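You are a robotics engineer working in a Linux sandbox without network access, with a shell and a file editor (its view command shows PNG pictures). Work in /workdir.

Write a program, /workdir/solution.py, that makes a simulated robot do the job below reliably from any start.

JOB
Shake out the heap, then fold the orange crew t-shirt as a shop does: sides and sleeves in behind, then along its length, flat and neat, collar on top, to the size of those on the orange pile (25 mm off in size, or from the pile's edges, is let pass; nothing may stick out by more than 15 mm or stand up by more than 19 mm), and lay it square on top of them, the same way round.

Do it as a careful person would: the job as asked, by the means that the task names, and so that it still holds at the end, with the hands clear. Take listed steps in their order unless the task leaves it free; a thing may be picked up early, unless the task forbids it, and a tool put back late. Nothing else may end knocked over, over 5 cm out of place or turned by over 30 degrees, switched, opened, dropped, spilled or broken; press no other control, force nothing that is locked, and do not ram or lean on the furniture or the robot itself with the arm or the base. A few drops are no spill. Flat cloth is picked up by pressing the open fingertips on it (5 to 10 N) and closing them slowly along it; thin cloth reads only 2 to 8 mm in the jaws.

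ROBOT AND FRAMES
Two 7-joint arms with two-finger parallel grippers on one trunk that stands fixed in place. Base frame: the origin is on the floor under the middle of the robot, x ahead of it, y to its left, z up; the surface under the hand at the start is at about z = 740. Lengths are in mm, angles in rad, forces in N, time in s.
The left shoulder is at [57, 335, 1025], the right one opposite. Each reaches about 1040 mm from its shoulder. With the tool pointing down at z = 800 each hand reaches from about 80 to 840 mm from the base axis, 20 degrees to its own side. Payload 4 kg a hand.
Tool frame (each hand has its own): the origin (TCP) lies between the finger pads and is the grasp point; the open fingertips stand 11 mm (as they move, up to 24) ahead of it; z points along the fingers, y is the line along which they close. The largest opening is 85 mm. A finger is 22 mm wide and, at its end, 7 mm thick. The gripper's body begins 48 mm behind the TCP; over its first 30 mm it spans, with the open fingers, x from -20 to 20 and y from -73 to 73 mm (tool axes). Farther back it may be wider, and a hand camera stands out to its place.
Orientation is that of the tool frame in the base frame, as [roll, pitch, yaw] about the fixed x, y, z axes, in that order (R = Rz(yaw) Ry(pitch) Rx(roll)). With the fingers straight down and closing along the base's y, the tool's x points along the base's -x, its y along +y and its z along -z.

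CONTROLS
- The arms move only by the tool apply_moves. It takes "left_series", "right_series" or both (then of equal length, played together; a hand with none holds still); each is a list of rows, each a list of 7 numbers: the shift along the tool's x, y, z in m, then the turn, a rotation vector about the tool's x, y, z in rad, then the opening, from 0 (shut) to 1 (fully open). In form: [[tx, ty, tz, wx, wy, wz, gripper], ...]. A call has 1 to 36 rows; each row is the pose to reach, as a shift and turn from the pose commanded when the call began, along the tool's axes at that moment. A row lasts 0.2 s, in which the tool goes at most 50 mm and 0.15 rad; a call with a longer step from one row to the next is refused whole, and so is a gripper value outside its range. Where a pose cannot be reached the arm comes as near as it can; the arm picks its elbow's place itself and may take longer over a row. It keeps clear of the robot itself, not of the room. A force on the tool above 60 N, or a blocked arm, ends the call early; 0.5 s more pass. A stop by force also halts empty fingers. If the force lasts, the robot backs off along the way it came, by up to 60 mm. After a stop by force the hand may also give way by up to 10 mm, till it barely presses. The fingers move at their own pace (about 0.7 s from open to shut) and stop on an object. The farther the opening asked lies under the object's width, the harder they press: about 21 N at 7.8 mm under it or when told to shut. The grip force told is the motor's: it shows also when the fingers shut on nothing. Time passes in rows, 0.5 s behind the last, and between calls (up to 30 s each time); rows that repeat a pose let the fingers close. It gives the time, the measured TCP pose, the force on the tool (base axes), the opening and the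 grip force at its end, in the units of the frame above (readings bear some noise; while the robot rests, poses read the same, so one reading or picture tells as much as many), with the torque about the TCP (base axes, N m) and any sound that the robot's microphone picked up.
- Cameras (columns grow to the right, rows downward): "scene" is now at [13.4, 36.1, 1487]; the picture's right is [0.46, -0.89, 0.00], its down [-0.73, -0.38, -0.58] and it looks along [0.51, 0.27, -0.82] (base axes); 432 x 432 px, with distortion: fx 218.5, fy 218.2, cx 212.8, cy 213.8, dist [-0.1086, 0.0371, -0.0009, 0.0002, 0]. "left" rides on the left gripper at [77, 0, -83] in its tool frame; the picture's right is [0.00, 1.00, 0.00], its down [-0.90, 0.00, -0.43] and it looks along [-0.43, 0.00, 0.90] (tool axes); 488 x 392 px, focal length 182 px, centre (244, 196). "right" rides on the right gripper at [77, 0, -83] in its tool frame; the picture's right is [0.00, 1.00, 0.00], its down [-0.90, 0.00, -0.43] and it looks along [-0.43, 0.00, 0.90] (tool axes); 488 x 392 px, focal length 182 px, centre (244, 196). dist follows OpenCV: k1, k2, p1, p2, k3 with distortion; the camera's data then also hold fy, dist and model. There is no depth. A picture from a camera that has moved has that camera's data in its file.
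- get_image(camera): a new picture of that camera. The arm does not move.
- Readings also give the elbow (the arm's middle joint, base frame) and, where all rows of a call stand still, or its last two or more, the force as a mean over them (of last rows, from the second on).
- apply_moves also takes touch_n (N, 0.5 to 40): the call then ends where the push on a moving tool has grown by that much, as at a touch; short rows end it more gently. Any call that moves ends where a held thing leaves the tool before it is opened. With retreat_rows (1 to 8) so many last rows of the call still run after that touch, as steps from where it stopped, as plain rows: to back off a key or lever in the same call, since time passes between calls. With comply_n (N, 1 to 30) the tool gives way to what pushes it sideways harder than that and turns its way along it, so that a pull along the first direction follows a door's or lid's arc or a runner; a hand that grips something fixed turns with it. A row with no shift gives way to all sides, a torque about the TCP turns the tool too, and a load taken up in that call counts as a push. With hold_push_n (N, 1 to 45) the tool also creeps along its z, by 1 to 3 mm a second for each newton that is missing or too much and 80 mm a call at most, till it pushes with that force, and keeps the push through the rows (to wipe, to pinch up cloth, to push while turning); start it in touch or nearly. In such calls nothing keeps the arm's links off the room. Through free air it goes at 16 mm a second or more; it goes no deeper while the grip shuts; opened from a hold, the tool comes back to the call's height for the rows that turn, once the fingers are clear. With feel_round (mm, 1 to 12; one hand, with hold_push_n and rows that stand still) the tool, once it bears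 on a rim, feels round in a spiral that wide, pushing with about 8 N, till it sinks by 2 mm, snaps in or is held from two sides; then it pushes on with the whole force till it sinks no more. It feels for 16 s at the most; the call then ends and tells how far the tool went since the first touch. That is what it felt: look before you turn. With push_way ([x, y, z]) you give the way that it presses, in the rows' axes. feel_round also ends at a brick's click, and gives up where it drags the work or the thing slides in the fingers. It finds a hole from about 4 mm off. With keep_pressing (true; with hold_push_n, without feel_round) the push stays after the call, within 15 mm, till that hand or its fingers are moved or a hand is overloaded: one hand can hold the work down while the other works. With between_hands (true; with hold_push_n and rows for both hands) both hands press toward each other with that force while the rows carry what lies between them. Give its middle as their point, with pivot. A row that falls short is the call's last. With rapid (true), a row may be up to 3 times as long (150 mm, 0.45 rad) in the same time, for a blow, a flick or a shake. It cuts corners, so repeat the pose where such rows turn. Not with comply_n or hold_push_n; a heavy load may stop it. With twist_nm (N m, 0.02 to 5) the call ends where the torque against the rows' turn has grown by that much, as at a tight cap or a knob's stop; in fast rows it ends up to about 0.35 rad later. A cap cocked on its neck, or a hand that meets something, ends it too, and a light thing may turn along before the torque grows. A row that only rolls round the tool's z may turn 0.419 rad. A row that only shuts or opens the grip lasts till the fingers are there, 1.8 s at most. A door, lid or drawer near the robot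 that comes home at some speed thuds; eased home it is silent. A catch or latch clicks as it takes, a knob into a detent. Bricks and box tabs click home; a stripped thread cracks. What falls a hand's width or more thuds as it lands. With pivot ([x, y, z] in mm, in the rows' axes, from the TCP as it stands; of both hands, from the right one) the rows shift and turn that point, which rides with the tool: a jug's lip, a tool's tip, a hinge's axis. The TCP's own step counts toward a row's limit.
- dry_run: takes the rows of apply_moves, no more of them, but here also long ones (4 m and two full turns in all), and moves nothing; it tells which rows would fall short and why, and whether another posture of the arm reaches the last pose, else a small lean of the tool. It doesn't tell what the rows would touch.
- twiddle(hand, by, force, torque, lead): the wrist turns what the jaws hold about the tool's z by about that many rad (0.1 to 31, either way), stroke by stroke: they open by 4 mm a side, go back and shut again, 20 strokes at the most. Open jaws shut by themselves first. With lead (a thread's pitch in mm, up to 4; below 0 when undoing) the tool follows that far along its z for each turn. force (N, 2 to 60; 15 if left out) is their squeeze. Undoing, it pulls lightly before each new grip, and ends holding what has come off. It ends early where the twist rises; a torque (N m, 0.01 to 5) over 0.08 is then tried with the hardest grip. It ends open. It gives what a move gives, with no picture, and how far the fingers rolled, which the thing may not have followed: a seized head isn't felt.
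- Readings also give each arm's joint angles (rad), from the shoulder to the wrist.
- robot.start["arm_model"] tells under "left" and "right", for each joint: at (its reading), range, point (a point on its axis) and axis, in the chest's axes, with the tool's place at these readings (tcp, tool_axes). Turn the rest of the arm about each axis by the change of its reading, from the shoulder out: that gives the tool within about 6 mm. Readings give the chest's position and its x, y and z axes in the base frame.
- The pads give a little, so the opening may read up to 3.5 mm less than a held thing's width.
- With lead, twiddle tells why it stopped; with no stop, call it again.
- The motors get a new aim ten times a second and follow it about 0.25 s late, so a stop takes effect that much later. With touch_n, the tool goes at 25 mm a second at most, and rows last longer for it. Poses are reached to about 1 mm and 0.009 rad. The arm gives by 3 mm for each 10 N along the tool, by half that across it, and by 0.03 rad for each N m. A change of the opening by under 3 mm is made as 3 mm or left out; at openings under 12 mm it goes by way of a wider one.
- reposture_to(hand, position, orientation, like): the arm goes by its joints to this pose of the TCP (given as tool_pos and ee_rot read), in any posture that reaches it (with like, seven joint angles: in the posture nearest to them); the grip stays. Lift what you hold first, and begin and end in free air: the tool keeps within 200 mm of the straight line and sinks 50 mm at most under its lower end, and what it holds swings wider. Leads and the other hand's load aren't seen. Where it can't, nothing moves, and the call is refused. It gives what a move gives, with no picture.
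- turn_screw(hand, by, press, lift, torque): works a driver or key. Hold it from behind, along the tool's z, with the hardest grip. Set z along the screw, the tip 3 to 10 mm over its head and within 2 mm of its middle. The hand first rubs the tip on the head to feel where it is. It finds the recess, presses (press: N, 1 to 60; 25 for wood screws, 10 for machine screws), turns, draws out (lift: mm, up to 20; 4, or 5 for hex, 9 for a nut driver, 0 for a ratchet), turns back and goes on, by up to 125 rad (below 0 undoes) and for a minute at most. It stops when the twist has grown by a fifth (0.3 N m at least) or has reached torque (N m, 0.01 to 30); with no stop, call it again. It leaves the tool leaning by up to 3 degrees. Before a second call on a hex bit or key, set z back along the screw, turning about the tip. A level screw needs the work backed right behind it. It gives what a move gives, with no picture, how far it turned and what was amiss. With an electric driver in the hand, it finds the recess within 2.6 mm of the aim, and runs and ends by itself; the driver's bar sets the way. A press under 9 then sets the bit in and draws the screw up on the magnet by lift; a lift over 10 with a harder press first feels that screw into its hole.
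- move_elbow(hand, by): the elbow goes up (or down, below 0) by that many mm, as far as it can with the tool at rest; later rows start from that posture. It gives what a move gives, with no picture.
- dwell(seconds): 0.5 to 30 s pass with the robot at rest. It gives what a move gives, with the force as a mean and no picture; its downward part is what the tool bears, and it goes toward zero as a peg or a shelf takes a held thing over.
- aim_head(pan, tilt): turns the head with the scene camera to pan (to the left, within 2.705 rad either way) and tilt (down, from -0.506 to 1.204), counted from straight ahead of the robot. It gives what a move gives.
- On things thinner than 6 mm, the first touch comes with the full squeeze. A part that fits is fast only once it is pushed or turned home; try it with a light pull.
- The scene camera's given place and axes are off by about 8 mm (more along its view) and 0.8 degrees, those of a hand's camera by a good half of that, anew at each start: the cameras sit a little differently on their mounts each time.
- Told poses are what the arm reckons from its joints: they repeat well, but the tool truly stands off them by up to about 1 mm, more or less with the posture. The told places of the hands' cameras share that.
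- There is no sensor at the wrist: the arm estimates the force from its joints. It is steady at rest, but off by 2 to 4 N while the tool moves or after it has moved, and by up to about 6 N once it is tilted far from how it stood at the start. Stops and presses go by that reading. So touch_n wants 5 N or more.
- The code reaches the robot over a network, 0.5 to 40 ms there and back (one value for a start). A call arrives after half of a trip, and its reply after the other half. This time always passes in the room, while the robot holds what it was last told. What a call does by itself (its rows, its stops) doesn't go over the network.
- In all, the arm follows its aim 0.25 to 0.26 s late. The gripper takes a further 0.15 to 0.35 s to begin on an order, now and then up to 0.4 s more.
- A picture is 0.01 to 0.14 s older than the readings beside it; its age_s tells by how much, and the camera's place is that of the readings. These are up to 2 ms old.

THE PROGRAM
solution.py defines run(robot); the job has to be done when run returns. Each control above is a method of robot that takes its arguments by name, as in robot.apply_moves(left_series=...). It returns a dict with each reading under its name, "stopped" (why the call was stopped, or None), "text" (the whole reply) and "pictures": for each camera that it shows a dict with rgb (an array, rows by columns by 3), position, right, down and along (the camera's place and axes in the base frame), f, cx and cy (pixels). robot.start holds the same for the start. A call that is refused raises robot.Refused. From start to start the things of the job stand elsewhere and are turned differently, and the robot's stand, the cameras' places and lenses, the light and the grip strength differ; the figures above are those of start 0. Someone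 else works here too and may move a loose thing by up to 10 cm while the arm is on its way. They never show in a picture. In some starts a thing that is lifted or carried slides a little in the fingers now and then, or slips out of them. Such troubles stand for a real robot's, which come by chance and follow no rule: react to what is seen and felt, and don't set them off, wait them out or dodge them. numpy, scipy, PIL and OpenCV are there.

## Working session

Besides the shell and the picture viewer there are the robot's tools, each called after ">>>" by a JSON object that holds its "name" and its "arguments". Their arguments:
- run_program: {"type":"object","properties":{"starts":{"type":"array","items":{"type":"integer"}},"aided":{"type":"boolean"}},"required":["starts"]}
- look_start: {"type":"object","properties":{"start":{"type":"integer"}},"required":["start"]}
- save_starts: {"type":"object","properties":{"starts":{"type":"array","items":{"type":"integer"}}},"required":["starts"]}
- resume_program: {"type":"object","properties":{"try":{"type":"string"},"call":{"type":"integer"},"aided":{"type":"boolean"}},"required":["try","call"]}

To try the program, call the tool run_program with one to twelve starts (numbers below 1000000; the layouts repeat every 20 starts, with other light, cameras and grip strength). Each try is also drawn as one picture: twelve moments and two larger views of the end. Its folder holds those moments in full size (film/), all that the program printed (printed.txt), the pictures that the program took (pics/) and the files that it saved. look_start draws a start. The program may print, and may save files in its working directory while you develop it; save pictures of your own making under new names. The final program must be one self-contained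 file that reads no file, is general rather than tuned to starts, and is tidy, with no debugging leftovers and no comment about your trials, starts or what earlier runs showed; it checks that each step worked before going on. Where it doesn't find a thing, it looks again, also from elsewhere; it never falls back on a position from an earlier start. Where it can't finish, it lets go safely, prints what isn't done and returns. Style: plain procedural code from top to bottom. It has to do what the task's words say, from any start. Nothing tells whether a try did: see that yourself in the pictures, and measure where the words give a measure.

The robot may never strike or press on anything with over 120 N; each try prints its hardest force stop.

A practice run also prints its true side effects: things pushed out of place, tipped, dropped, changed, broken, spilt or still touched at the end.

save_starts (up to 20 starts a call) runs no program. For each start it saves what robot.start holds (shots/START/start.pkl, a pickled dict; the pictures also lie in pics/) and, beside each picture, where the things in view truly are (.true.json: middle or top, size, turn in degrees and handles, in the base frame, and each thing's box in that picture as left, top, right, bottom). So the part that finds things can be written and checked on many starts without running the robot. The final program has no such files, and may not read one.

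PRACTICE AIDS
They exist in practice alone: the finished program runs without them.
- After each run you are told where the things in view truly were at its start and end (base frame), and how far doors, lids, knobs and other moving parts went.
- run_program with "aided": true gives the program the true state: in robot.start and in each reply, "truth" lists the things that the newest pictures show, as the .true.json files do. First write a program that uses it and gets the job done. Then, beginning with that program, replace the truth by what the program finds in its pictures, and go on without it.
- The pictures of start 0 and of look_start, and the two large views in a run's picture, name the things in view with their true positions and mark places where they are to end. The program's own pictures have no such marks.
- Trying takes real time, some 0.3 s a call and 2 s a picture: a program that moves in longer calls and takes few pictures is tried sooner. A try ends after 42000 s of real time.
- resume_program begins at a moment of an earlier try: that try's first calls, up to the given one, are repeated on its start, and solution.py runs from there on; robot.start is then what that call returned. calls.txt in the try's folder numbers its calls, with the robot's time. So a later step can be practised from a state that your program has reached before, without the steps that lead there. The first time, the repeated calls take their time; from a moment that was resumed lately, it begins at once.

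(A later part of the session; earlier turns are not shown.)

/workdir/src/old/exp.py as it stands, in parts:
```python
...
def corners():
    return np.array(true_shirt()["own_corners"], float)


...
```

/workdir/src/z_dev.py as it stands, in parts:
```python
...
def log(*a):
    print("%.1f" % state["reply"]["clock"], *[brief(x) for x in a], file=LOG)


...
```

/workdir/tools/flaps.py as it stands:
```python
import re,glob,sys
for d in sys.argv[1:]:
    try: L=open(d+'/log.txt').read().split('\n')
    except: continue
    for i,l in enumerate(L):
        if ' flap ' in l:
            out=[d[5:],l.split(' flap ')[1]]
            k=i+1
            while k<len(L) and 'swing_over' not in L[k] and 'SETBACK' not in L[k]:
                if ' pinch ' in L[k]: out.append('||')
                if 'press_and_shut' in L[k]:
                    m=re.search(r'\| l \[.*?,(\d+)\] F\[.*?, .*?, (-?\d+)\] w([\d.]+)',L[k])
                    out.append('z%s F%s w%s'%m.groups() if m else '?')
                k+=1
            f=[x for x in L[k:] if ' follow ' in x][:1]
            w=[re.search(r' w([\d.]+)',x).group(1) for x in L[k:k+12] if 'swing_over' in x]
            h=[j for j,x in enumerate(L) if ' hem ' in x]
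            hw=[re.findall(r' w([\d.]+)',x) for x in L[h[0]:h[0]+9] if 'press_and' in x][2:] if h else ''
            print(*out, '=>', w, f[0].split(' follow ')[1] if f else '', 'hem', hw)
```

View /workdir/view/tb.png

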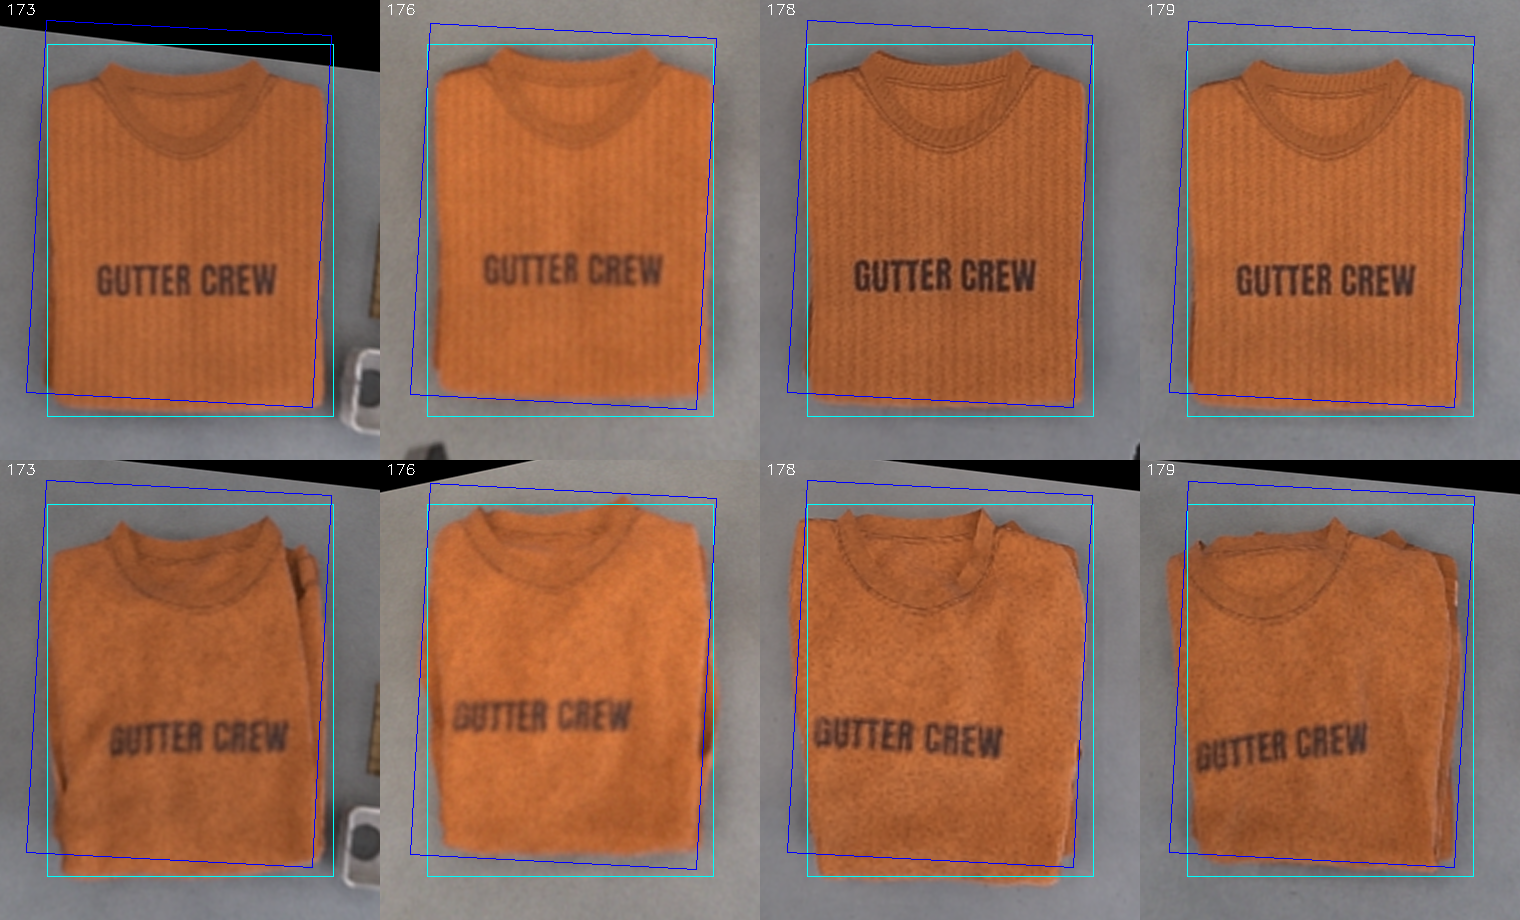

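```bash
cd /workdir; cat > tools/truth.py <<'E'
"""truth.py DIRS: true end state in the frame of the pile's top shirt (aided runs)"""
import sys,re,numpy as np
for d in sys.argv[1:]:
    L=open(d+'/log.txt').read().split('\n')
    T=[l for l in L if 'top_z=' in l and 'size=[286' in l and 'corners' in l]
    E=[l for l in L if ' END ' in l]
    if not T or not E: print(d[-3:],'no end'); continue
    l=T[-1]
    g=lambda k:np.array(eval(re.search(r'[{ ]'+k+r'=(\[\[.*?\]\]|\[.*?\]|[-\d.]+)',l).group(1)),float)
    b=np.array(re.search(r'centre=\[([-\d.]+),([-\d.]+),[-\d.]+\] size=\[286,372,20\] yaw=([-\d.]+)',l).groups(),float)
    a=np.radians(b[2]+90); R=np.array([[np.cos(a),-np.sin(a)],[np.sin(a),np.cos(a)]])
    f=lambda p:((p[...,:2]-b[:2])@R).round().astype(int).tolist()
    P=[x for x in L if ' packet ' in x]
    tops=[int(x) for x in re.findall(r'[{ ]top_z=(\d+)','\n'.join(T))]
    print(d[-3:],'L',P[-1].split()[-1] if P else '', 'top',list(dict.fromkeys(tops[-8:])),'c',f(g('centre')),'neck',f(g('neck')),'corners',f(g('corners')),'own',f(g('own_corners')),E[-1].split(' ',1)[1])
E
python3 tools/truth.py runs/015_start* runs/014_start*
```

```text
172 L 333 top [820, 815] c [-27, 10] neck [168, 15] corners [[-182, -127], [166, -80], [142, 144], [-184, 122]] own [[96, 89], [64, -93], [20, 72], [53, -46]] END 14 [15,20,16,25]
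173 L 337 top [822, 816] c [-22, 4] neck [159, -9] corners [[-175, 125], [-165, -130], [185, -85], [139, 133]] own [[134, 90], [143, -108], [35, -41], [39, 24]] END 10 [9,5.33,4.52,6.86]
174 L 319 top [826, 819] c [-36, 15] neck [135, 41] corners [[-182, -117], [136, -164], [109, 167], [-191, 122]] own [[79, 128], [138, -152], [-2, 46], [48, 1]] END 15 [25,34,-5.91,28]
175 no end
176 L 330 top [823, 816] c [-5, 6] neck [174, 25] corners [[-165, -118], [161, -121], [166, 134], [-157, 129]] own [[140, 94], [125, -91], [62, 35], [89, -56]] END 12 [-3.24,11,14,21]
177 no end
178 L 351 top [822, 818] c [-24, 9] neck [173, 31] corners [[-189, 119], [-191, -114], [133, -121], [164, 141]] own [[100, 53], [29, -69], [70, 9], [78, -50]] END 11 [18,5.63,4.50,22]
179 L 321 top [819, 814] c [-9, 4] neck [157, 63] corners [[-169, 112], [-175, -111], [145, -107], [140, 166]] own [[143, 11], [133, -60], [66, 27], [56, -39]] END 10 [1.23,2.58,4.42,26]
180 L 330 top [823, 815] c [-41, 12] neck [135, 51] corners [[-206, 124], [-200, -128], [97, -138], [127, 150]] own [[106, 81], [97, -138], [11, 31], [56, -13]] END 33 [35,29,-6.08,30]
181 no end
182 L 343 top [824, 818] c [-23, 17] neck [166, 32] corners [[-194, 121], [-172, -125], [158, -114], [146, 162]] own [[91, 153], [115, -95], [59, 33], [52, -24]] END 14 [18,24,15,40]
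183 L 330 top [820, 816] c [-18, 5] neck [153, 76] corners [[-181, 125], [-168, -127], [108, -151], [138, 174]] own [[134, 73], [93, -140], [73, -45], [67, -55]] END 17 [12,24,3.18,34]
160 L 344 top [818, 814] c [-9, 3] neck [181, 6] corners [[-179, 115], [-181, -119], [158, -141], [159, 152]] own [[127, 95], [92, -154], [75, -20], [83, 12]] END 23 [5.59,27,21,25]
161 L 349 top [819, 813] c [-8, 18] neck [173, 117] corners [[-175, 141], [-156, -151], [173, -99], [175, 182]] own [[116, 103], [38, -155], [113, -22], [60, -32]] END 7.78 [8,37,28,47]
162 L 332 top [817, 814] c [-15, 7] neck [163, 51] corners [[-181, 139], [-182, -114], [141, -149], [138, 170]] own [[144, 92], [83, -160], [104, -39], [41, -18]] END 7.87 [9,35,10,33]
163 L 341 top [823, 815] c [-5, 2] neck [196, 36] corners [[-156, 120], [-169, -146], [182, -112], [182, 153]] own [[71, 133], [31, -154], [81, -61], [101, -10]] END 11 [12,38,33,21]
164 L 355 top [819, 816] c [-12, 6] neck [188, 27] corners [[-168, 132], [-182, -134], [160, -130], [170, 160]] own [[129, 146], [33, -140], [72, -46], [84, 33]] END 12 [15,40,29,28]
165 no end
166 L 345 top [820, 817] c [-16, 3] neck [181, 34] corners [[-188, -107], [173, -135], [145, 162], [-177, 112]] own [[136, 81], [17, -144], [128, 34], [38, -5]] END 9 [16,34,29,22]
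167 L 344 top [828, 817] c [-21, -2] neck [168, 8] corners [[-181, 132], [-196, -111], [156, -152], [141, 140]] own [[125, 133], [35, -137], [112, -12], [51, 14]] END 8 [18,31,21,17]
168 L 342 top [816, 812] c [-3, 9] neck [176, 39] corners [[-171, 123], [-164, -129], [156, -135], [160, 162]] own [[146, 131], [138, -152], [100, -25], [47, -33]] END 11 [0.86,35,21,35]
169 L 349 top [824, 816] c [-10, 3] neck [187, 94] corners [[-184, 123], [-185, -146], [201, -114], [173, 164]] own [[114, 73], [8, -160], [140, -23], [49, 18]] END 10 [16,53,31,33]
170 no end
171 no end
```

```bash
cd /workdir; for d in runs/015_start176 runs/015_start182 runs/014_start163; do echo == $d; awk '/ crease /{p=1} p' $d/log.txt | grep -E "own_corners| (packet|strip|over) " | sed -E 's/\{centre=.*top_z/top_z/; s/lies_open.*neck/neck/' | cut -c1-170 | awk '!/right/ || !s[$3 $4 $5]++' | head -24; done
```

```text
== runs/015_start176
66.6   pic scene top_z=833 own_corners=[[865,488,755],[914,101,774],[385,-39,808],[353,539,747]] neck=[274,168,742]}
66.6   pic scene top_z=833 own_corners=[[865,488,755],[914,101,774],[385,-39,808],[353,539,747]] neck=[274,168,742]}
69.9   pic scene top_z=789 own_corners=[[874,497,758],[904,214,755],[376,139,773],[353,539,747]] neck=[273,169,742]}
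71.8   pic scene top_z=788 own_corners=[[874,497,758],[904,213,755],[374,163,774],[353,539,747]] neck=[272,170,742]}
78.0   pic left top_z=778 own_corners=[[874,497,758],[898,218,747],[379,202,755],[353,539,747]] neck=[271,171,742]}
85.8   pic scene top_z=790 own_corners=[[876,481,782],[898,221,748],[379,202,755],[368,535,762]] neck=[271,172,742]}
89.4   pic scene top_z=788 own_corners=[[890,211,778],[898,221,747],[379,201,753],[412,129,765]] neck=[271,172,742]}
91.6   pic scene top_z=787 own_corners=[[890,205,778],[898,221,746],[377,194,755],[416,99,764]] neck=[270,171,742]}
97.2   pic left top_z=779 own_corners=[[889,183,765],[898,221,747],[375,188,751],[428,85,772]] neck=[270,172,742]}
97.2 strip [[-112,-130,-138,-147,-155,-157,-130],[91,94,99,104,106,111,112]] -6.45 676
106.2   pic scene top_z=791 own_corners=[[908,207,767],[908,217,746],[375,188,751],[429,86,771]] neck=[270,172,742]}
111.7   pic scene top_z=806 own_corners=[[347,200,756],[330,52,761],[375,189,750],[425,85,768]] neck=[270,172,742]}
114.5   pic scene top_z=799 own_corners=[[357,208,751],[327,47,752],[374,188,750],[418,82,770]] neck=[268,172,742]}
124.2 strip [[-145,-148,-149,-146,-138,-131,-130],[125,122,132,136,131,120,121]] 326 658
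124.2 packet [-138,131] {left=328 right=328} 330
138.2 over pile
138.2   pic scene top_z=1150 own_corners=[[781,-215,832],[735,-387,825],[758,-275,921],[758,-355,900]] neck=[802,-285,814]}
149.5   pic right top_z=[736,762]}
151.5   pic right top_z=[740,783]}
166.4   pic left top_z=[736,762]}
== runs/015_start182
78.9   pic scene top_z=831 own_corners=[[861,484,745],[930,113,786],[394,-57,800],[351,509,752]] neck=[278,142,742]}
78.9   pic scene top_z=831 own_corners=[[861,484,745],[930,113,786],[394,-57,800],[351,509,752]] neck=[278,142,742]}
81.9   pic scene top_z=803 own_corners=[[888,472,744],[938,159,757],[382,83,763],[366,502,752]] neck=[280,140,742]}
83.7   pic scene top_z=803 own_corners=[[888,472,744],[937,164,755],[375,123,763],[366,502,751]] neck=[280,140,742]}
85.6   pic scene top_z=807 own_corners=[[888,472,744],[937,166,754],[373,142,762],[366,502,751]] neck=[280,141,742]}
92.0   pic left top_z=789 own_corners=[[888,472,744],[935,165,744],[375,159,769],[366,502,751]] neck=[280,141,742]}
99.8   pic scene top_z=793 own_corners=[[898,457,773],[934,171,744],[375,159,768],[379,500,765]] neck=[281,142,742]}
103.3   pic scene top_z=797 own_corners=[[924,234,773],[934,171,744],[375,149,756],[441,121,765]] neck=[281,142,742]}
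106.3   pic scene top_z=795 own_corners=[[919,274,773],[934,171,744],[375,149,756],[441,124,765]] neck=[281,142,742]}
112.1   pic left top_z=787 own_corners=[[921,231,757],[934,171,744],[377,144,753],[455,101,780]] neck=[281,142,742]}
112.1 strip [[-120,-128,-137,-145,-150,-159,-146],[106,107,112,114,113,118,119]] -17 678
119.2   pic scene top_z=791 own_corners=[[925,233,755],[936,166,744],[377,144,753],[455,101,780]] neck=[281,142,742]}
124.8   pic scene top_z=808 own_corners=[[405,216,751],[413,46,756],[377,145,752],[452,99,778]] neck=[282,143,742]}
127.7   pic scene top_z=805 own_corners=[[367,186,760],[375,38,757],[376,144,750],[445,97,772]] neck=[282,143,742]}
137.3 strip [[-145,-148,-147,-147,-142,-137,-128],[136,152,163,162,158,146,145]] 335 679
137.3 packet [-149,130] {left=335 right=337} 343
150.9 over pile
150.9   pic scene top_z=1169 own_corners=[[802,-97,871],[873,-322,861],[854,-214,933],[832,-280,921]] neck=[874,-206,833]}
166.8   pic right top_z=[736,762]}
167.9   pic right top_z=[748,820]}
== runs/014_start163
69.2   pic scene top_z=829 own_corners=[[871,488,758],[932,93,778],[381,-43,809],[360,529,747]] neck=[279,160,742]}
69.2   pic scene top_z=829 own_corners=[[871,488,758],[932,93,778],[381,-43,809],[360,529,747]] neck=[279,160,742]}
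72.0   pic scene top_z=798 own_corners=[[877,495,755],[920,202,762],[365,77,762],[361,528,747]] neck=[278,160,742]}
78.1   pic left top_z=785 own_corners=[[877,495,755],[916,209,747],[350,129,770],[361,528,747]] neck=[278,160,742]}
85.8   pic scene top_z=788 own_corners=[[878,479,778],[913,219,746],[351,130,770],[376,522,761]] neck=[278,161,742]}
89.1   pic scene top_z=791 own_corners=[[900,258,776],[913,218,746],[361,134,779],[439,149,761]] neck=[277,161,742]}
91.1   pic scene top_z=788 own_corners=[[900,267,776],[913,218,746],[359,133,775],[452,129,762]] neck=[277,161,742]}
96.8   pic left top_z=789 own_corners=[[906,236,750],[913,218,746],[359,136,772],[464,118,766]] neck=[277,161,742]}
96.8 strip [[-103,-118,-130,-138,-144,-154,-138],[114,118,119,118,116,119,119]] -2.50 666
104.2   pic scene top_z=789 own_corners=[[915,243,756],[919,197,759],[360,135,772],[466,120,767]] neck=[277,161,742]}
108.0   pic scene top_z=815 own_corners=[[401,245,750],[384,43,750],[353,146,768],[464,120,762]] neck=[277,161,742]}
110.7   pic scene top_z=815 own_corners=[[396,232,751],[395,54,750],[353,145,768],[465,123,762]] neck=[277,161,742]}
120.7 strip [[-156,-162,-170,-174,-169,-159,-135],[112,127,132,132,127,121,122]] 314 660
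120.7 packet 118 [324,311] 341
152.5 over pile
152.5   pic scene top_z=1185 own_corners=[[801,-176,908],[773,-475,930],[802,-367,894],[797,-323,915]] neck=[841,-266,826]}
163.2   pic right top_z=[736,762]}
165.1   pic right top_z=[740,812]}
176.8   pic right top_z=[748,820]}
180.0   pic left top_z=[748,820]}
```

```bash
cd /workdir; cat > tools/corners.py <<'E'
"""corners.py DIRS: true hem corners (left, right) as (down from the neck, across) before/while/after the length fold, hanging and at the end"""
import sys,re,numpy as np
for d in sys.argv[1:]:
    L=open(d+'/log.txt').read().split('\n')
    F=[x for x in L if ' FIT ' in x]
    if not F: continue
    a=float(re.search(r'angle=(\S+)',F[-1]).group(1))-np.pi/2
    S=[i for i,l in enumerate(L) if re.match(r'[\d.]+ (strip|side) ',l) or 'fold_length' in l or 'fold_hem' in l]
    i0=[i for i,l in enumerate(L) if re.search(r'look<fold_(length|hem)',l)]
    if not i0: continue
    out=[]; last=None
    for l in L[i0[0]:]:
        if 'own_corners' not in l: continue
        g=lambda k:np.array(eval(re.search(r'[{ ]'+k+r'=(\[\[.*?\]\]|\[.*?\]|[-\d.]+)',l).group(1)),float)
        o,n=g('own_corners'),g('neck'); ang=a; s=1
        if n[1]<-50:
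            ang=float(re.findall(r'pile \{origin=\S+ angle=(\S+)','\n'.join(L))[-1]); s=-1
        R=np.array([[np.cos(ang),-np.sin(ang)],[np.sin(ang),np.cos(ang)]])
        q=(o[:2,:2]-n[:2])@R*[s,1]
        tag='H' if n[2]>800 else 'E' if s<0 else ''
        t='%s(%d,%d|%d,%d)'%(tag,*q.ravel())
        if last is None or np.abs(q-last).max()>6: out.append(t)
        last=q
    print(d[5:8],d[-3:],' '.join(out))
E
python3 tools/corners.py runs/01[0-5]_start*; for b in 011 012 013 014 015; do echo $b; grep -h -A24 -E "^def fold_(length|hem)" old/b$b/f_fold.py | grep -E "ending|pointing|fold_over" | cut -c1-220; done
```

```text
011
    axes = {"left": pointing(bearing - 0.5, 0.1), "right": pointing(bearing + 0.6, 0.4)}
012
    fold_over(frame, [[-125, crease], [125, crease]], [0, -1], {"left": 55, "right": 55}, {"left": (bearing - 0.3, 0.05), "right": (bearing + 0.7, 0.4)}, 10)
013
    ending = {hand: pointing(bearing - SIDE[hand] * VARIANT["hemturn"], 0.42, bearing - SIDE[hand] * 1.45) for hand in HANDS}
    return fold_over(anchored(frame, shirt, [0, 1], crease + 90), [[-125, crease], [125, crease]], [0, -1], held_places(),
                     {"left": 60, "right": 60}, ending, 12)
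014
    ending = {hand: pointing(bearing - SIDE[hand] * 2.3, 0.45, bearing - SIDE[hand] * 2.1) for hand in HANDS}
    return fold_over(anchored(frame, shirt, [0, 1], level + 90), np.linspace([110, level], [-110, level], 30), [0, -1],
                     {hand: spot - aside for hand, spot in held_places().items()}, {"left": 72, "right": 60}, ending, 12)
015
    ending = {hand: pointing(bearing - SIDE[hand] * 2.3, 0.45, bearing - SIDE[hand] * 2.1) for hand in HANDS}
    return fold_over(anchored(frame, shirt, [0, 1], level + 90), np.linspace([110, level], [-110, level], 30), [0, -1],
                     {hand: spot - aside for hand, spot in held_places().items()}, {"left": 58, "right": 54}, ending, 12, VARIANT["rise"])
    return rotation(at_height(pitch * heading(bearing - np.pi / 2), 0)) @ pointing(bearing - SIDE[hand] * 1.52, VARIANT["lean"])
```

```bash
cd /workdir; python3 - <<'E'
s=open('tools/corners.py').read()
s=s.replace("i0=[i for i,l in enumerate(L) if re.search(r'look<fold_(length|hem)',l)]","i0=[i for i,l in enumerate(L) if re.search(r'look<fold_',l)][1:]")
open('tools/corners.py','w').write(s)
E
grep -ho "look<[a-z_]*" runs/01[2-5]_start*/log.txt | sort | uniq -c; python3 tools/corners.py runs/01[0-5]_start*;  grep -h VARIANT old/b013/z_dev.py old/b014/z_dev.py
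```

```text
     64 look<fold_and_lay
     98 look<shake_out
010 118 (563,133|557,-40) (100,153|112,-32) (96,156|105,-40) H(26,123|95,-38) E(-20,214|29,-85)
010 121 (649,-45|580,-181) (138,-33|158,-194) (143,-35|91,-226)
011 124 (646,47|585,-25) (178,27|71,-78) (139,19|50,-86) H(40,35|42,-177) E(21,37|61,-185)
011 125 (581,111|570,-48) (102,106|137,-93) (87,73|114,-84) H(98,27|112,-207) E(9,-13|37,-264)
011 126 (557,76|624,5) (154,71|138,-67) (139,70|130,-71) H(36,82|78,-148) E(-53,115|10,-179)
011 127 (568,136|601,-13) (60,100|80,-116) (52,77|65,-119) H(35,88|1,-174) E(-7,80|85,-215)
011 132 (516,98|639,-2) (86,92|157,-21) (60,78|156,-21) H(30,77|27,-93) E(-52,97|-24,-116)
011 133 (336,164|284,0)
011 135 (636,114|596,-45) (75,74|92,-108) (31,50|53,-99)
012 146 (645,-14|630,-74) (160,10|164,-85) (142,6|147,-89) (137,8|137,-87) (111,12|101,-73) H(42,24|32,-123) E(80,23|115,-126) E(76,19|106,-131)
013 148 (646,35|647,-24) (658,43|649,-26) (110,118|97,-109) (105,100|85,-141) (101,134|75,-97) H(-26,149|-41,-92) H(24,123|31,-88) E(52,138|77,-89) E(47,144|75,-86)
013 149 (646,87|585,-36) (651,113|597,-43) (85,73|111,-91) (52,54|99,-108) H(-46,73|-48,-140) H(37,41|52,-157) E(42,61|104,-163)
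013 151 (662,63|610,-13) (665,66|620,-25) (37,93|94,-110)
013 152 (617,77|593,-43) (625,69|601,-56) (116,69|172,-103) (80,63|140,-99)
013 154 (663,78|596,-29) (668,97|604,-37) (21,59|83,-118)
013 155 (617,50|634,-48) (626,49|636,-60) (166,166|73,-43) (165,163|64,-64) (161,146|64,-91) (148,132|80,-82) H(-13,161|-79,-93) H(35,160|92,-86) E(117,171|132,-133)
013 156 (613,32|635,-46) (626,29|641,-59) (75,144|58,-62) (76,116|56,-85) H(-38,147|-53,-92) H(25,133|44,-101) E(78,151|133,-157) E(72,152|126,-158)
013 158 (626,39|648,-37) (636,44|647,-52) (106,138|88,-56) (135,76|117,-105) (145,70|110,-121) (133,72|97,-123) H(-34,121|-79,-152) H(35,113|50,-156) E(111,139|153,-149) E(111,132|150,-156)
013 159 (590,16|642,-56) (599,29|641,-64) (216,155|118,-56) (171,130|59,-77) (23,197|-64,-51) H(-12,205|61,-50) E(123,269|122,-94)
014 160 (647,56|645,33) (656,57|650,30) (42,92|88,-86) (40,75|63,-102) H(41,67|65,-144) E(53,87|88,-160)
014 161 (660,24|643,-45) (664,26|647,-57) (55,31|94,-143) (50,25|79,-143) (71,30|61,-142) H(42,-9|85,-214) E(56,-13|129,-272)
014 162 (626,-12|615,-1) (653,14|622,-17) (17,39|40,-90) (24,82|60,-90) H(20,23|37,-200) E(19,40|78,-211)
014 163 (633,0|638,-19) (643,5|641,-40) (133,68|92,-129) (126,56|104,-120) H(40,90|68,-209) E(125,98|165,-189)
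014 164 (651,28|650,-36) (653,20|652,-60) (130,109|108,-121) (118,101|106,-121) H(0,115|34,-184) E(58,119|156,-169)
014 166 (662,65|589,-18) (663,66|597,-27) (113,86|183,-99) (68,65|149,-76) H(5,58|19,-136) E(45,46|164,-177)
014 167 (640,101|594,4) (639,131|605,-11) (31,129|111,-70) (-1,110|78,-84) H(61,106|32,-142) E(45,123|133,-146)
014 168 (648,8|646,-39) (649,22|637,-56) (28,77|59,-132) (37,51|49,-136) H(19,81|59,-200) E(30,91|37,-191)
014 169 (654,108|593,-12) (658,118|606,-37) (62,73|132,-91) (28,70|93,-93) H(72,-24|87,-210) E(73,-20|180,-252)
014 170 (634,81|612,-45) (635,104|618,-52) (126,135|159,-100) (84,102|148,-94)
014 171 (648,74|623,33)
015 172 (639,14|651,-66) (649,18|655,-78) (106,36|67,-100) (62,36|37,-94) H(45,59|60,-79) E(72,73|103,-109)
015 173 (639,87|652,-26) (651,77|660,-45) (67,68|24,-66) (35,103|-1,-64) H(20,83|65,-47) E(26,98|15,-99)
015 174 (629,-44|636,-56) (644,-43|649,-77) (67,20|30,-100) H(17,78|46,-183) E(55,86|-1,-193)
015 176 (616,-56|629,-19) (638,-34|639,-24) (79,19|46,-125) (92,26|45,-130) H(35,63|43,-114) E(37,70|48,-115)
015 177 (623,-17|631,-6)
015 178 (630,-33|641,-30) (631,-51|637,-44) (115,-34|165,-29) (109,-23|137,-28) H(6,16|63,-102) E(72,23|144,-98)
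015 179 (630,-65|631,5) (635,-65|636,-8) (43,-90|51,-52) (58,-92|68,-50) H(49,-51|40,-104) E(14,-52|23,-124)
015 180 (618,-62|641,-53) (639,-63|652,-76) (95,-41|29,-103) (83,-35|12,-103) H(28,21|35,-168) E(29,29|35,-190)
015 182 (646,0|650,-61) (131,55|116,-114) (90,30|77,-116) H(40,124|31,-111) E(76,120|52,-127)
015 183 (644,-60|620,-99) (632,-66|620,-107) (79,-74|61,-126) (51,-69|48,-126) (45,-52|47,-126) H(20,-9|69,-182) E(19,-4|63,-217)
VARIANT = dict(flapv=(17, 24)[K // 6], sleeve=(305, 330)[K % 2], turn=(-0.2, -0.8)[K // 2 % 2], hemturn=(1.6, 2.3)[(K + K // 4) % 2],
VARIANT = dict(flap=(5.25, 5.9)[K % 2], taper=(-34, -52)[K // 2 % 2], hemin=(14, 22)[(K + K // 4) % 2], inset=(17, 27)[K // 3 % 2], pat=(15, 10)[K // 6])
```

```bash
cd /workdir; for s in 174 176 178 179 180 183; do echo == $s; awk '/ strip /{n++} n==1' runs/015_start$s/log.txt | grep -vE "pic |follow|picture_from|let_go|pile " | sed -E 's/ q\[[^]]*\]//g; s/ t[0-9]+$//' | cut -c1-170; done; python3 tools/flaps.py runs/016_start* runs/015_start*
```

```text
== 174
88.2 strip [[-121,-139,-142,-142,-136,-130,-112],[93,99,105,105,105,111,114]] -7.71 676
88.2 pinch {left=[903,323] right=[916,173]} 76 0
92.6   . press_and_shut<pinch 9 | l [896,325,761] F[0, 1, 1] w77.7 lag2 | r [904,162,760] F[2, 0, 3] w76.3 lag4 
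95.5   . press_and_shut<pinch 2 | l [893,326,768] F[-2, 0, 3] w3.8 lag3 | r [897,161,764] F[1, 0, 4] w6.3 lag4 
97.6   . press_and_shut<pinch 4 | l [893,325,790] F[1, -2, -1] w3.1 lag1 | r [898,159,786] F[0, -1, -1] w5.9 lag3 
100.3   . swing_over<fold_over 9 | l [488,304,1012] F[-1, -2, -1] w3.1 lag3 | r [491,135,1016] F[0, 3, 0] w5.2 lag4 
103.1   . swing_over<fold_over 8 | l [304,296,802] F[-1, -1, 1] w3.1 lag1 | r [306,123,802] F[0, -1, 2] w5.2 lag5 
103.1 short {left=7.52 right=-5.75} 0.00 [4.78,12,9,5.62,0.24,-0.91,-2.60,-3.71,-5.74,nan]
103.9   . fold_over<fold_length 1 | l [304,296,796] F[0, -2, 1] w3.1 lag2 | r [306,123,796] F[0, -1, 1] w5.2 lag5 
== 176
97.2 strip [[-112,-130,-138,-147,-155,-157,-130],[91,94,99,104,106,111,112]] -6.45 676
97.2 pinch {left=[887,310] right=[912,175]} 76 0
101.0   . press_and_shut<pinch 9 | l [882,315,762] F[-4, -1, 2] w76.4 lag3 | r [905,167,762] F[4, 0, 0] w75.9 lag4 
104.1   . press_and_shut<pinch 2 | l [879,312,769] F[-2, -3, 3] w2.5 lag4 | r [898,166,766] F[0, 4, 3] w3.6 lag6 
106.2   . press_and_shut<pinch 4 | l [878,316,790] F[-2, 0, -2] w2.5 lag4 | r [898,163,787] F[3, 0, -1] w3.6 lag3 
109.6   . swing_over<fold_over 9 | l [491,260,1000] F[-3, 0, 1] w2.5 lag3 | r [500,103,1010] F[1, 0, 0] w3.6 lag2 
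111.7   . swing_over<fold_over 8 | l [314,242,801] F[-1, 0, 1] w2.5 lag4 | r [320,84,802] F[0, -2, -2] w3.6 lag2 
111.7 short {left=22 right=21} 0.00 [24,25,23,20,19,20,20,21,22,23]
114.5   . swing_over<fold_over 11 | l [272,237,801] F[-1, 1, -1] w2.5 lag4 | r [280,79,801] F[0, -2, 1] w3.6 lag3 
114.5 short {left=6.47 right=2.61} 0.00 [4.88,6.08,7.78,6.89,6.37,5.66,3.70,2.30,1.97,0.94]
115.3   . fold_over<fold_length 1 | l [272,238,794] F[-2, 2, 0] w2.5 lag5 | r [281,79,795] F[0, 0, 1] w3.6 lag3 
== 178
100.3 strip [[-102,-118,-134,-147,-162,-185,-161],[80,85,88,86,86,89,88]] -7.04 675
100.3 pinch {left=[913,270] right=[845,127]} 76 0
104.0   . press_and_shut<pinch 9 | l [908,270,763] F[-1, 0, 1] w75.2 lag3 | r [837,119,761] F[1, 3, 3] w77.6 lag3 
106.6   . press_and_shut<pinch 2 | l [903,271,768] F[0, -1, 1] w2.4 lag3 | r [832,117,767] F[0, 2, 4] w4.0 lag3 
108.7   . press_and_shut<pinch 4 | l [903,272,793] F[-1, 0, 0] w2.4 lag3 | r [833,116,790] F[-1, 2, -1] w4.0 lag3 
112.4   . swing_over<fold_over 10 | l [344,188,803] F[1, -1, 1] w2.4 lag1 | r [439,45,803] F[0, 1, 1] w4.0 lag2 
112.4 short {left=18 right=13} 0.00 [12,20,20,18,16,15,14,12,nan,nan]
114.6   . swing_over<fold_over 8 | l [309,184,803] F[0, -2, 1] w2.4 lag1 | r [415,42,802] F[0, 1, 0] w4.0 lag3 
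114.6 short {left=6.91 right=4.42} 0.00 [6.31,7.45,7.53,7.12,7.46,6.29,3.81,4.84,nan,nan]
115.3   . fold_over<fold_length 1 | l [308,184,796] F[1, -2, 1] w2.4 lag1 | r [415,42,795] F[1, 1, 2] w4.0 lag3 
== 179
109.9 strip [[-106,-124,-139,-143,-158,-175,-145],[85,92,95,98,99,104,108]] -14 674
109.9 pinch {left=[909,306] right=[931,180]} 76 0
113.9   . press_and_shut<pinch 9 | l [904,312,762] F[2, 3, 2] w76.8 lag4 | r [919,172,760] F[-3, -3, 3] w76.0 lag2 
116.4   . press_and_shut<pinch 2 | l [900,306,769] F[1, -1, 5] w4.0 lag4 | r [912,174,766] F[-3, 3, 4] w6.4 lag7 
117.7   . press_and_shut<pinch 4 | l [898,306,787] F[1, -2, 0] w4.0 lag4 | r [910,172,783] F[-1, 3, 0] w6.0 lag6 
121.0   . swing_over<fold_over 10 | l [316,195,803] F[2, -25, 2] w4.4 lag9 | r [326,73,806] F[1, 26, -1] w6.0 lag14 
121.9   . swing_over<fold_over 2 | l [317,196,803] F[3, -36, 1] w4.4 lag7 | r [329,66,805] F[-1, 37, -2] w7.2 lag8 
121.9 short {left=-16 right=-5.86} 0.00 [-28,-21,-18,-13,-10,-6.43,-4.94,-5.89,-6.68,-6.47]
124.9   . swing_over<fold_over 12 | l [342,203,802] F[-1, -35, 2] w4.0 lag6 | r [344,68,805] F[4, 38, -1] w8.0 lag9 
124.9 short {left=-9 right=-2.18} 0.00 [nan,-12,-10,-8,-7.09,-4.17,-3.84,-4.13,-1.52,nan]
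125.6   . fold_over<fold_length 1 | l [342,203,796] F[-1, -34, 2] w4.0 lag5 | r [344,69,799] F[4, 37, 0] w8.0 lag1 
== 180
90.9 strip [[-126,-140,-149,-153,-157,-152,-131],[90,95,99,102,102,108,109]] -12 677
90.9 pinch {left=[891,323] right=[929,176]} 76 0
94.8   . press_and_shut<pinch 9 | l [886,327,761] F[0, 1, 4] w76.4 lag3 | r [919,168,761] F[2, -2, 2] w76.8 lag1 
97.9   . press_and_shut<pinch 2 | l [883,326,768] F[1, 1, 4] w4.3 lag2 | r [913,166,764] F[2, -1, 5] w3.9 lag4 
100.0   . press_and_shut<pinch 4 | l [882,327,790] F[0, 2, -2] w3.5 lag3 | r [914,166,790] F[2, -1, 2] w3.9 lag4 
103.6   . swing_over<fold_over 9 | l [495,262,1004] F[1, 0, 1] w3.1 lag2 | r [507,93,1016] F[2, 0, -2] w3.9 lag1 
105.8   . swing_over<fold_over 8 | l [316,235,804] F[3, 0, 0] w3.1 lag1 | r [324,63,802] F[2, 0, 0] w3.5 lag2 
105.8 short {left=24 right=9} 0.00 [30,29,26,20,13,11,10,9,9,9]
108.6   . swing_over<fold_over 11 | l [271,227,804] F[3, 0, 2] w3.1 lag2 | r [307,61,802] F[2, 2, -2] w3.5 lag2 
108.6 short {left=5.35 right=3.84} 0.00 [1.84,5.18,6.15,7.19,6.88,4.91,4.15,0.74,1.71,4.98]
110.1   . fold_over<fold_length 1 | l [271,227,797] F[2, 0, 2] w3.1 lag2 | r [307,61,796] F[2, 0, -1] w3.5 lag2 
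== 183
102.9 strip [[-136,-142,-146,-158,-176,-167,-143],[95,99,101,97,98,102,102]] 8 683
102.9 pinch {left=[890,329] right=[915,161]} 76 0
107.3   . press_and_shut<pinch 9 | l [889,333,764] F[0, -2, 1] w76.4 lag5 | r [904,152,760] F[0, -1, 0] w76.4 lag2 
109.0   . press_and_shut<pinch 2 | l [885,334,767] F[1, 1, 1] w2.3 lag5 | r [898,148,762] F[0, -1, 2] w24.2 lag3 
110.4   . press_and_shut<pinch 4 | l [885,333,792] F[-1, -1, 0] w2.3 lag4 | r [897,148,784] F[1, -1, 0] w7.0 lag3 
114.1   . swing_over<fold_over 10 | l [328,229,801] F[-1, -1, -2] w2.3 lag4 | r [357,41,804] F[-2, 1, 1] w6.2 lag1 
114.1 short {left=25 right=7.00} 0.00 [26,27,26,23,19,15,12,10,7.96,5.36]
116.3   . swing_over<fold_over 8 | l [280,222,800] F[-2, 1, -2] w2.3 lag4 | r [344,38,804] F[-1, 1, 1] w5.9 lag2 
116.3 short {left=12 right=0.82} 0.00 [16,14,10,7.56,6.46,5.84,5.16,4.11,-1.13,0.53]
118.5   . swing_over<fold_over 8 | l [259,218,801] F[-1, -2, -2] w2.3 lag5 | r [342,38,803] F[-1, 2, 0] w5.9 lag1 
118.5 short {left=4.29 right=-2.58} 0.00 [5.74,5.00,3.77,3.03,1.58,0.22,-2.44,-4.03,-4.21,-0.32]
119.3   . fold_over<fold_length 1 | l [259,218,793] F[-3, -2, -3] w2.3 lag5 | r [342,39,796] F[-2, 3, 1] w5.9 lag1 
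016_start184 214 479 || z771 F0 w25.2 z770 F1 w3.9 z794 F0 w3.9 => ['3.6', '3.6'] [-3.12,-7.26,-0.64] 38 48 143 hem [['3.9', '6.8']]
016_start185 226 479 || z771 F2 w25.2 z771 F-1 w0.0 z796 F-3 w0.0 || z771 F0 w30.9 z769 F0 w2.4 z794 F-2 w2.4 => ['2.4', '2.4', '2.4'] [-3.60,-2.89,-0.70] 24 34 142 hem [['2.1', '4.5']]
016_start186 223 494 || z772 F0 w25.2 z772 F0 w0.0 z797 F0 w0.0 || z772 F2 w30.8 z771 F2 w1.6 z797 F2 w1.6 || z770 F0 w37.6 z770 F0 w2.8 z796 F0 w2.4 => ['2.4', '2.0', '2.0'] [-3.88,-2.63,-0.19] 20 31 154 hem [['1.6', '2.4']]
016_start187 224 475 || z772 F1 w24.7 z771 F1 w0.0 z797 F0 w0.0 || z772 F0 w30.8 z771 F0 w4.2 z795 F0 w3.0 => ['3.0', '3.0', '3.0'] [-0.61,-5.93,-0.47] 23 40 140 hem [['6.8', '3.4']]
016_start188 218 491 || z773 F1 w25.2 z772 F1 w2.1 z797 F-1 w2.1 => ['2.1', '2.1', '2.1'] [-0.08,-6.75,-0.55] 31 44 143 hem [['2.3', '6.3']]
016_start189 230 489 || z772 F2 w24.7 z771 F2 w2.4 z796 F0 w2.4 => ['2.4', '2.4', '2.4'] [-2.80,-5.15,-0.36] 29 35 140 hem [['3.1', '4.8']]
016_start190 234 488 || z772 F1 w24.8 z771 F2 w2.1 z796 F1 w2.1 => ['2.1', '2.1', '2.1'] [-0.81,-3.71,-0.35] 28 36 141 hem [['2.3', '4.4']]
016_start191 226 480 || z772 F-1 w25.3 z770 F-1 w2.3 z795 F-1 w2.3 => ['2.3', '2.3'] [-1.11,-3.30,-0.46] 29 37 144 hem [['2.3', '4.8']]
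016_start195 217 491 || z769 F2 w25.5 z770 F1 w0.0 z795 F-1 w0.0 || z770 F2 w30.8 z769 F2 w4.9 z794 F0 w3.8 => ['3.5', '3.5'] [-0.50,-9,-0.54] 31 47 146 hem [['3.8', '8.0']]
016_start196 207 466 || z772 F0 w25.2 z771 F0 w1.1 z796 F-1 w1.1 || z772 F0 w30.5 z772 F0 w2.8 z796 F-1 w2.8 => ['2.8', '2.8'] [-0.56,-10,-0.71] 28 46 141 hem [['3.9', '3.9']]
016_start197 207 483 || z770 F0 w24.8 z769 F3 w3.6 z794 F-1 w3.6 => ['3.6', '3.6'] [-1.05,-7.84,-0.53] 36 47 143 hem [['3.6', '5.6'], ['3.6', '5.3']]
016_start198 211 476 || z771 F1 w24.8 z771 F3 w1.4 z795 F2 w1.4 || z771 F0 w31.0 z770 F5 w4.0 z795 F1 w4.0 || z771 F-1 w24.8 z770 F1 w3.2 z795 F1 w3.2 => ['3.2', '3.2', '3.2'] [-0.55,-9,-0.50] 27 49 144 hem [['4.0', '3.2']]
015_start172 233 496 || z772 F2 w24.8 z771 F1 w2.8 z796 F-1 w2.0 => ['2.0', '2.0', '2.0', '2.0'] [-4.46,-3.67,-0.63] 27 34 142 hem 
015_start173 220 474 || z771 F1 w24.8 z770 F0 w1.8 z796 F1 w1.8 || z770 F1 w30.4 z770 F1 w2.4 z795 F-2 w2.4 => ['2.4', '2.4', '2.4'] [-0.82,-6.69,-0.57] 23 39 142 hem 
015_start174 218 479 || z772 F-1 w24.8 z771 F0 w2.4 z796 F-2 w2.4 => ['2.1', '2.1'] [-1.68,-2.87,-0.34] 30 36 153 hem 
015_start176 213 498 || z770 F-1 w24.9 z770 F2 w2.8 z795 F-2 w2.8 => ['2.8', '2.8', '2.8'] [-2.40,-5.40,-0.52] 40 46 146 hem 
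015_start177 213 482 || z772 F2 w25.5 z772 F2 w2.3 z797 F-1 w2.3 => ['2.3', '2.3', '2.3'] [-3.82,-7.82,-0.86] 32 47 137 hem 
015_start178 208 467 || z772 F1 w25.6 z772 F1 w0.0 z796 F0 w0.0 || z772 F0 w30.8 z771 F0 w0.0 z796 F0 w0.0 || z771 F0 w36.8 z770 F1 w2.8 z795 F-1 w2.8 => ['2.8', '2.8'] [1.78,-12,-0.38] 21 48 144 hem 
015_start179 206 466 || z771 F0 w25.2 z770 F2 w4.8 z794 F2 w4.8 || z771 F1 w24.8 z771 F1 w5.6 z795 F0 w5.6 || z771 F1 w24.8 z771 F2 w5.2 z796 F0 w5.2 => ['4.8', '4.8', '4.8'] [-0.84,-10,-0.74] 35 49 145 hem 
015_start180 214 495 || z772 F1 w25.0 z772 F1 w2.0 z797 F0 w2.0 => ['2.0', '2.0', '2.0'] [-0.94,-7.62,-0.48] 33 43 143 hem 
015_start182 201 463 || z773 F0 w24.8 z772 F1 w2.8 z797 F0 w0.0 || z772 F0 w30.8 z771 F0 w0.0 z796 F-1 w0.0 || z772 F1 w37.1 z771 F1 w2.4 z796 F0 w2.1 => ['2.1', '2.1', '2.1'] [0.99,-10,-0.64] 24 49 138 hem 
015_start183 216 494 || z771 F0 w24.6 z770 F2 w2.0 z795 F-2 w2.0 => ['2.0', '2.0', '2.0'] [-1.50,-7.42,-0.47] 40 49 145 hem 
```

```bash
cd /workdir; python3 tools/stage.py s1 6 "look<fold" left 0 200 1000 20 640 2.2 746 runs/016_start{187,188,191,195,184,185,189,190,196,197,198,186}
```

```text
(no output)
```

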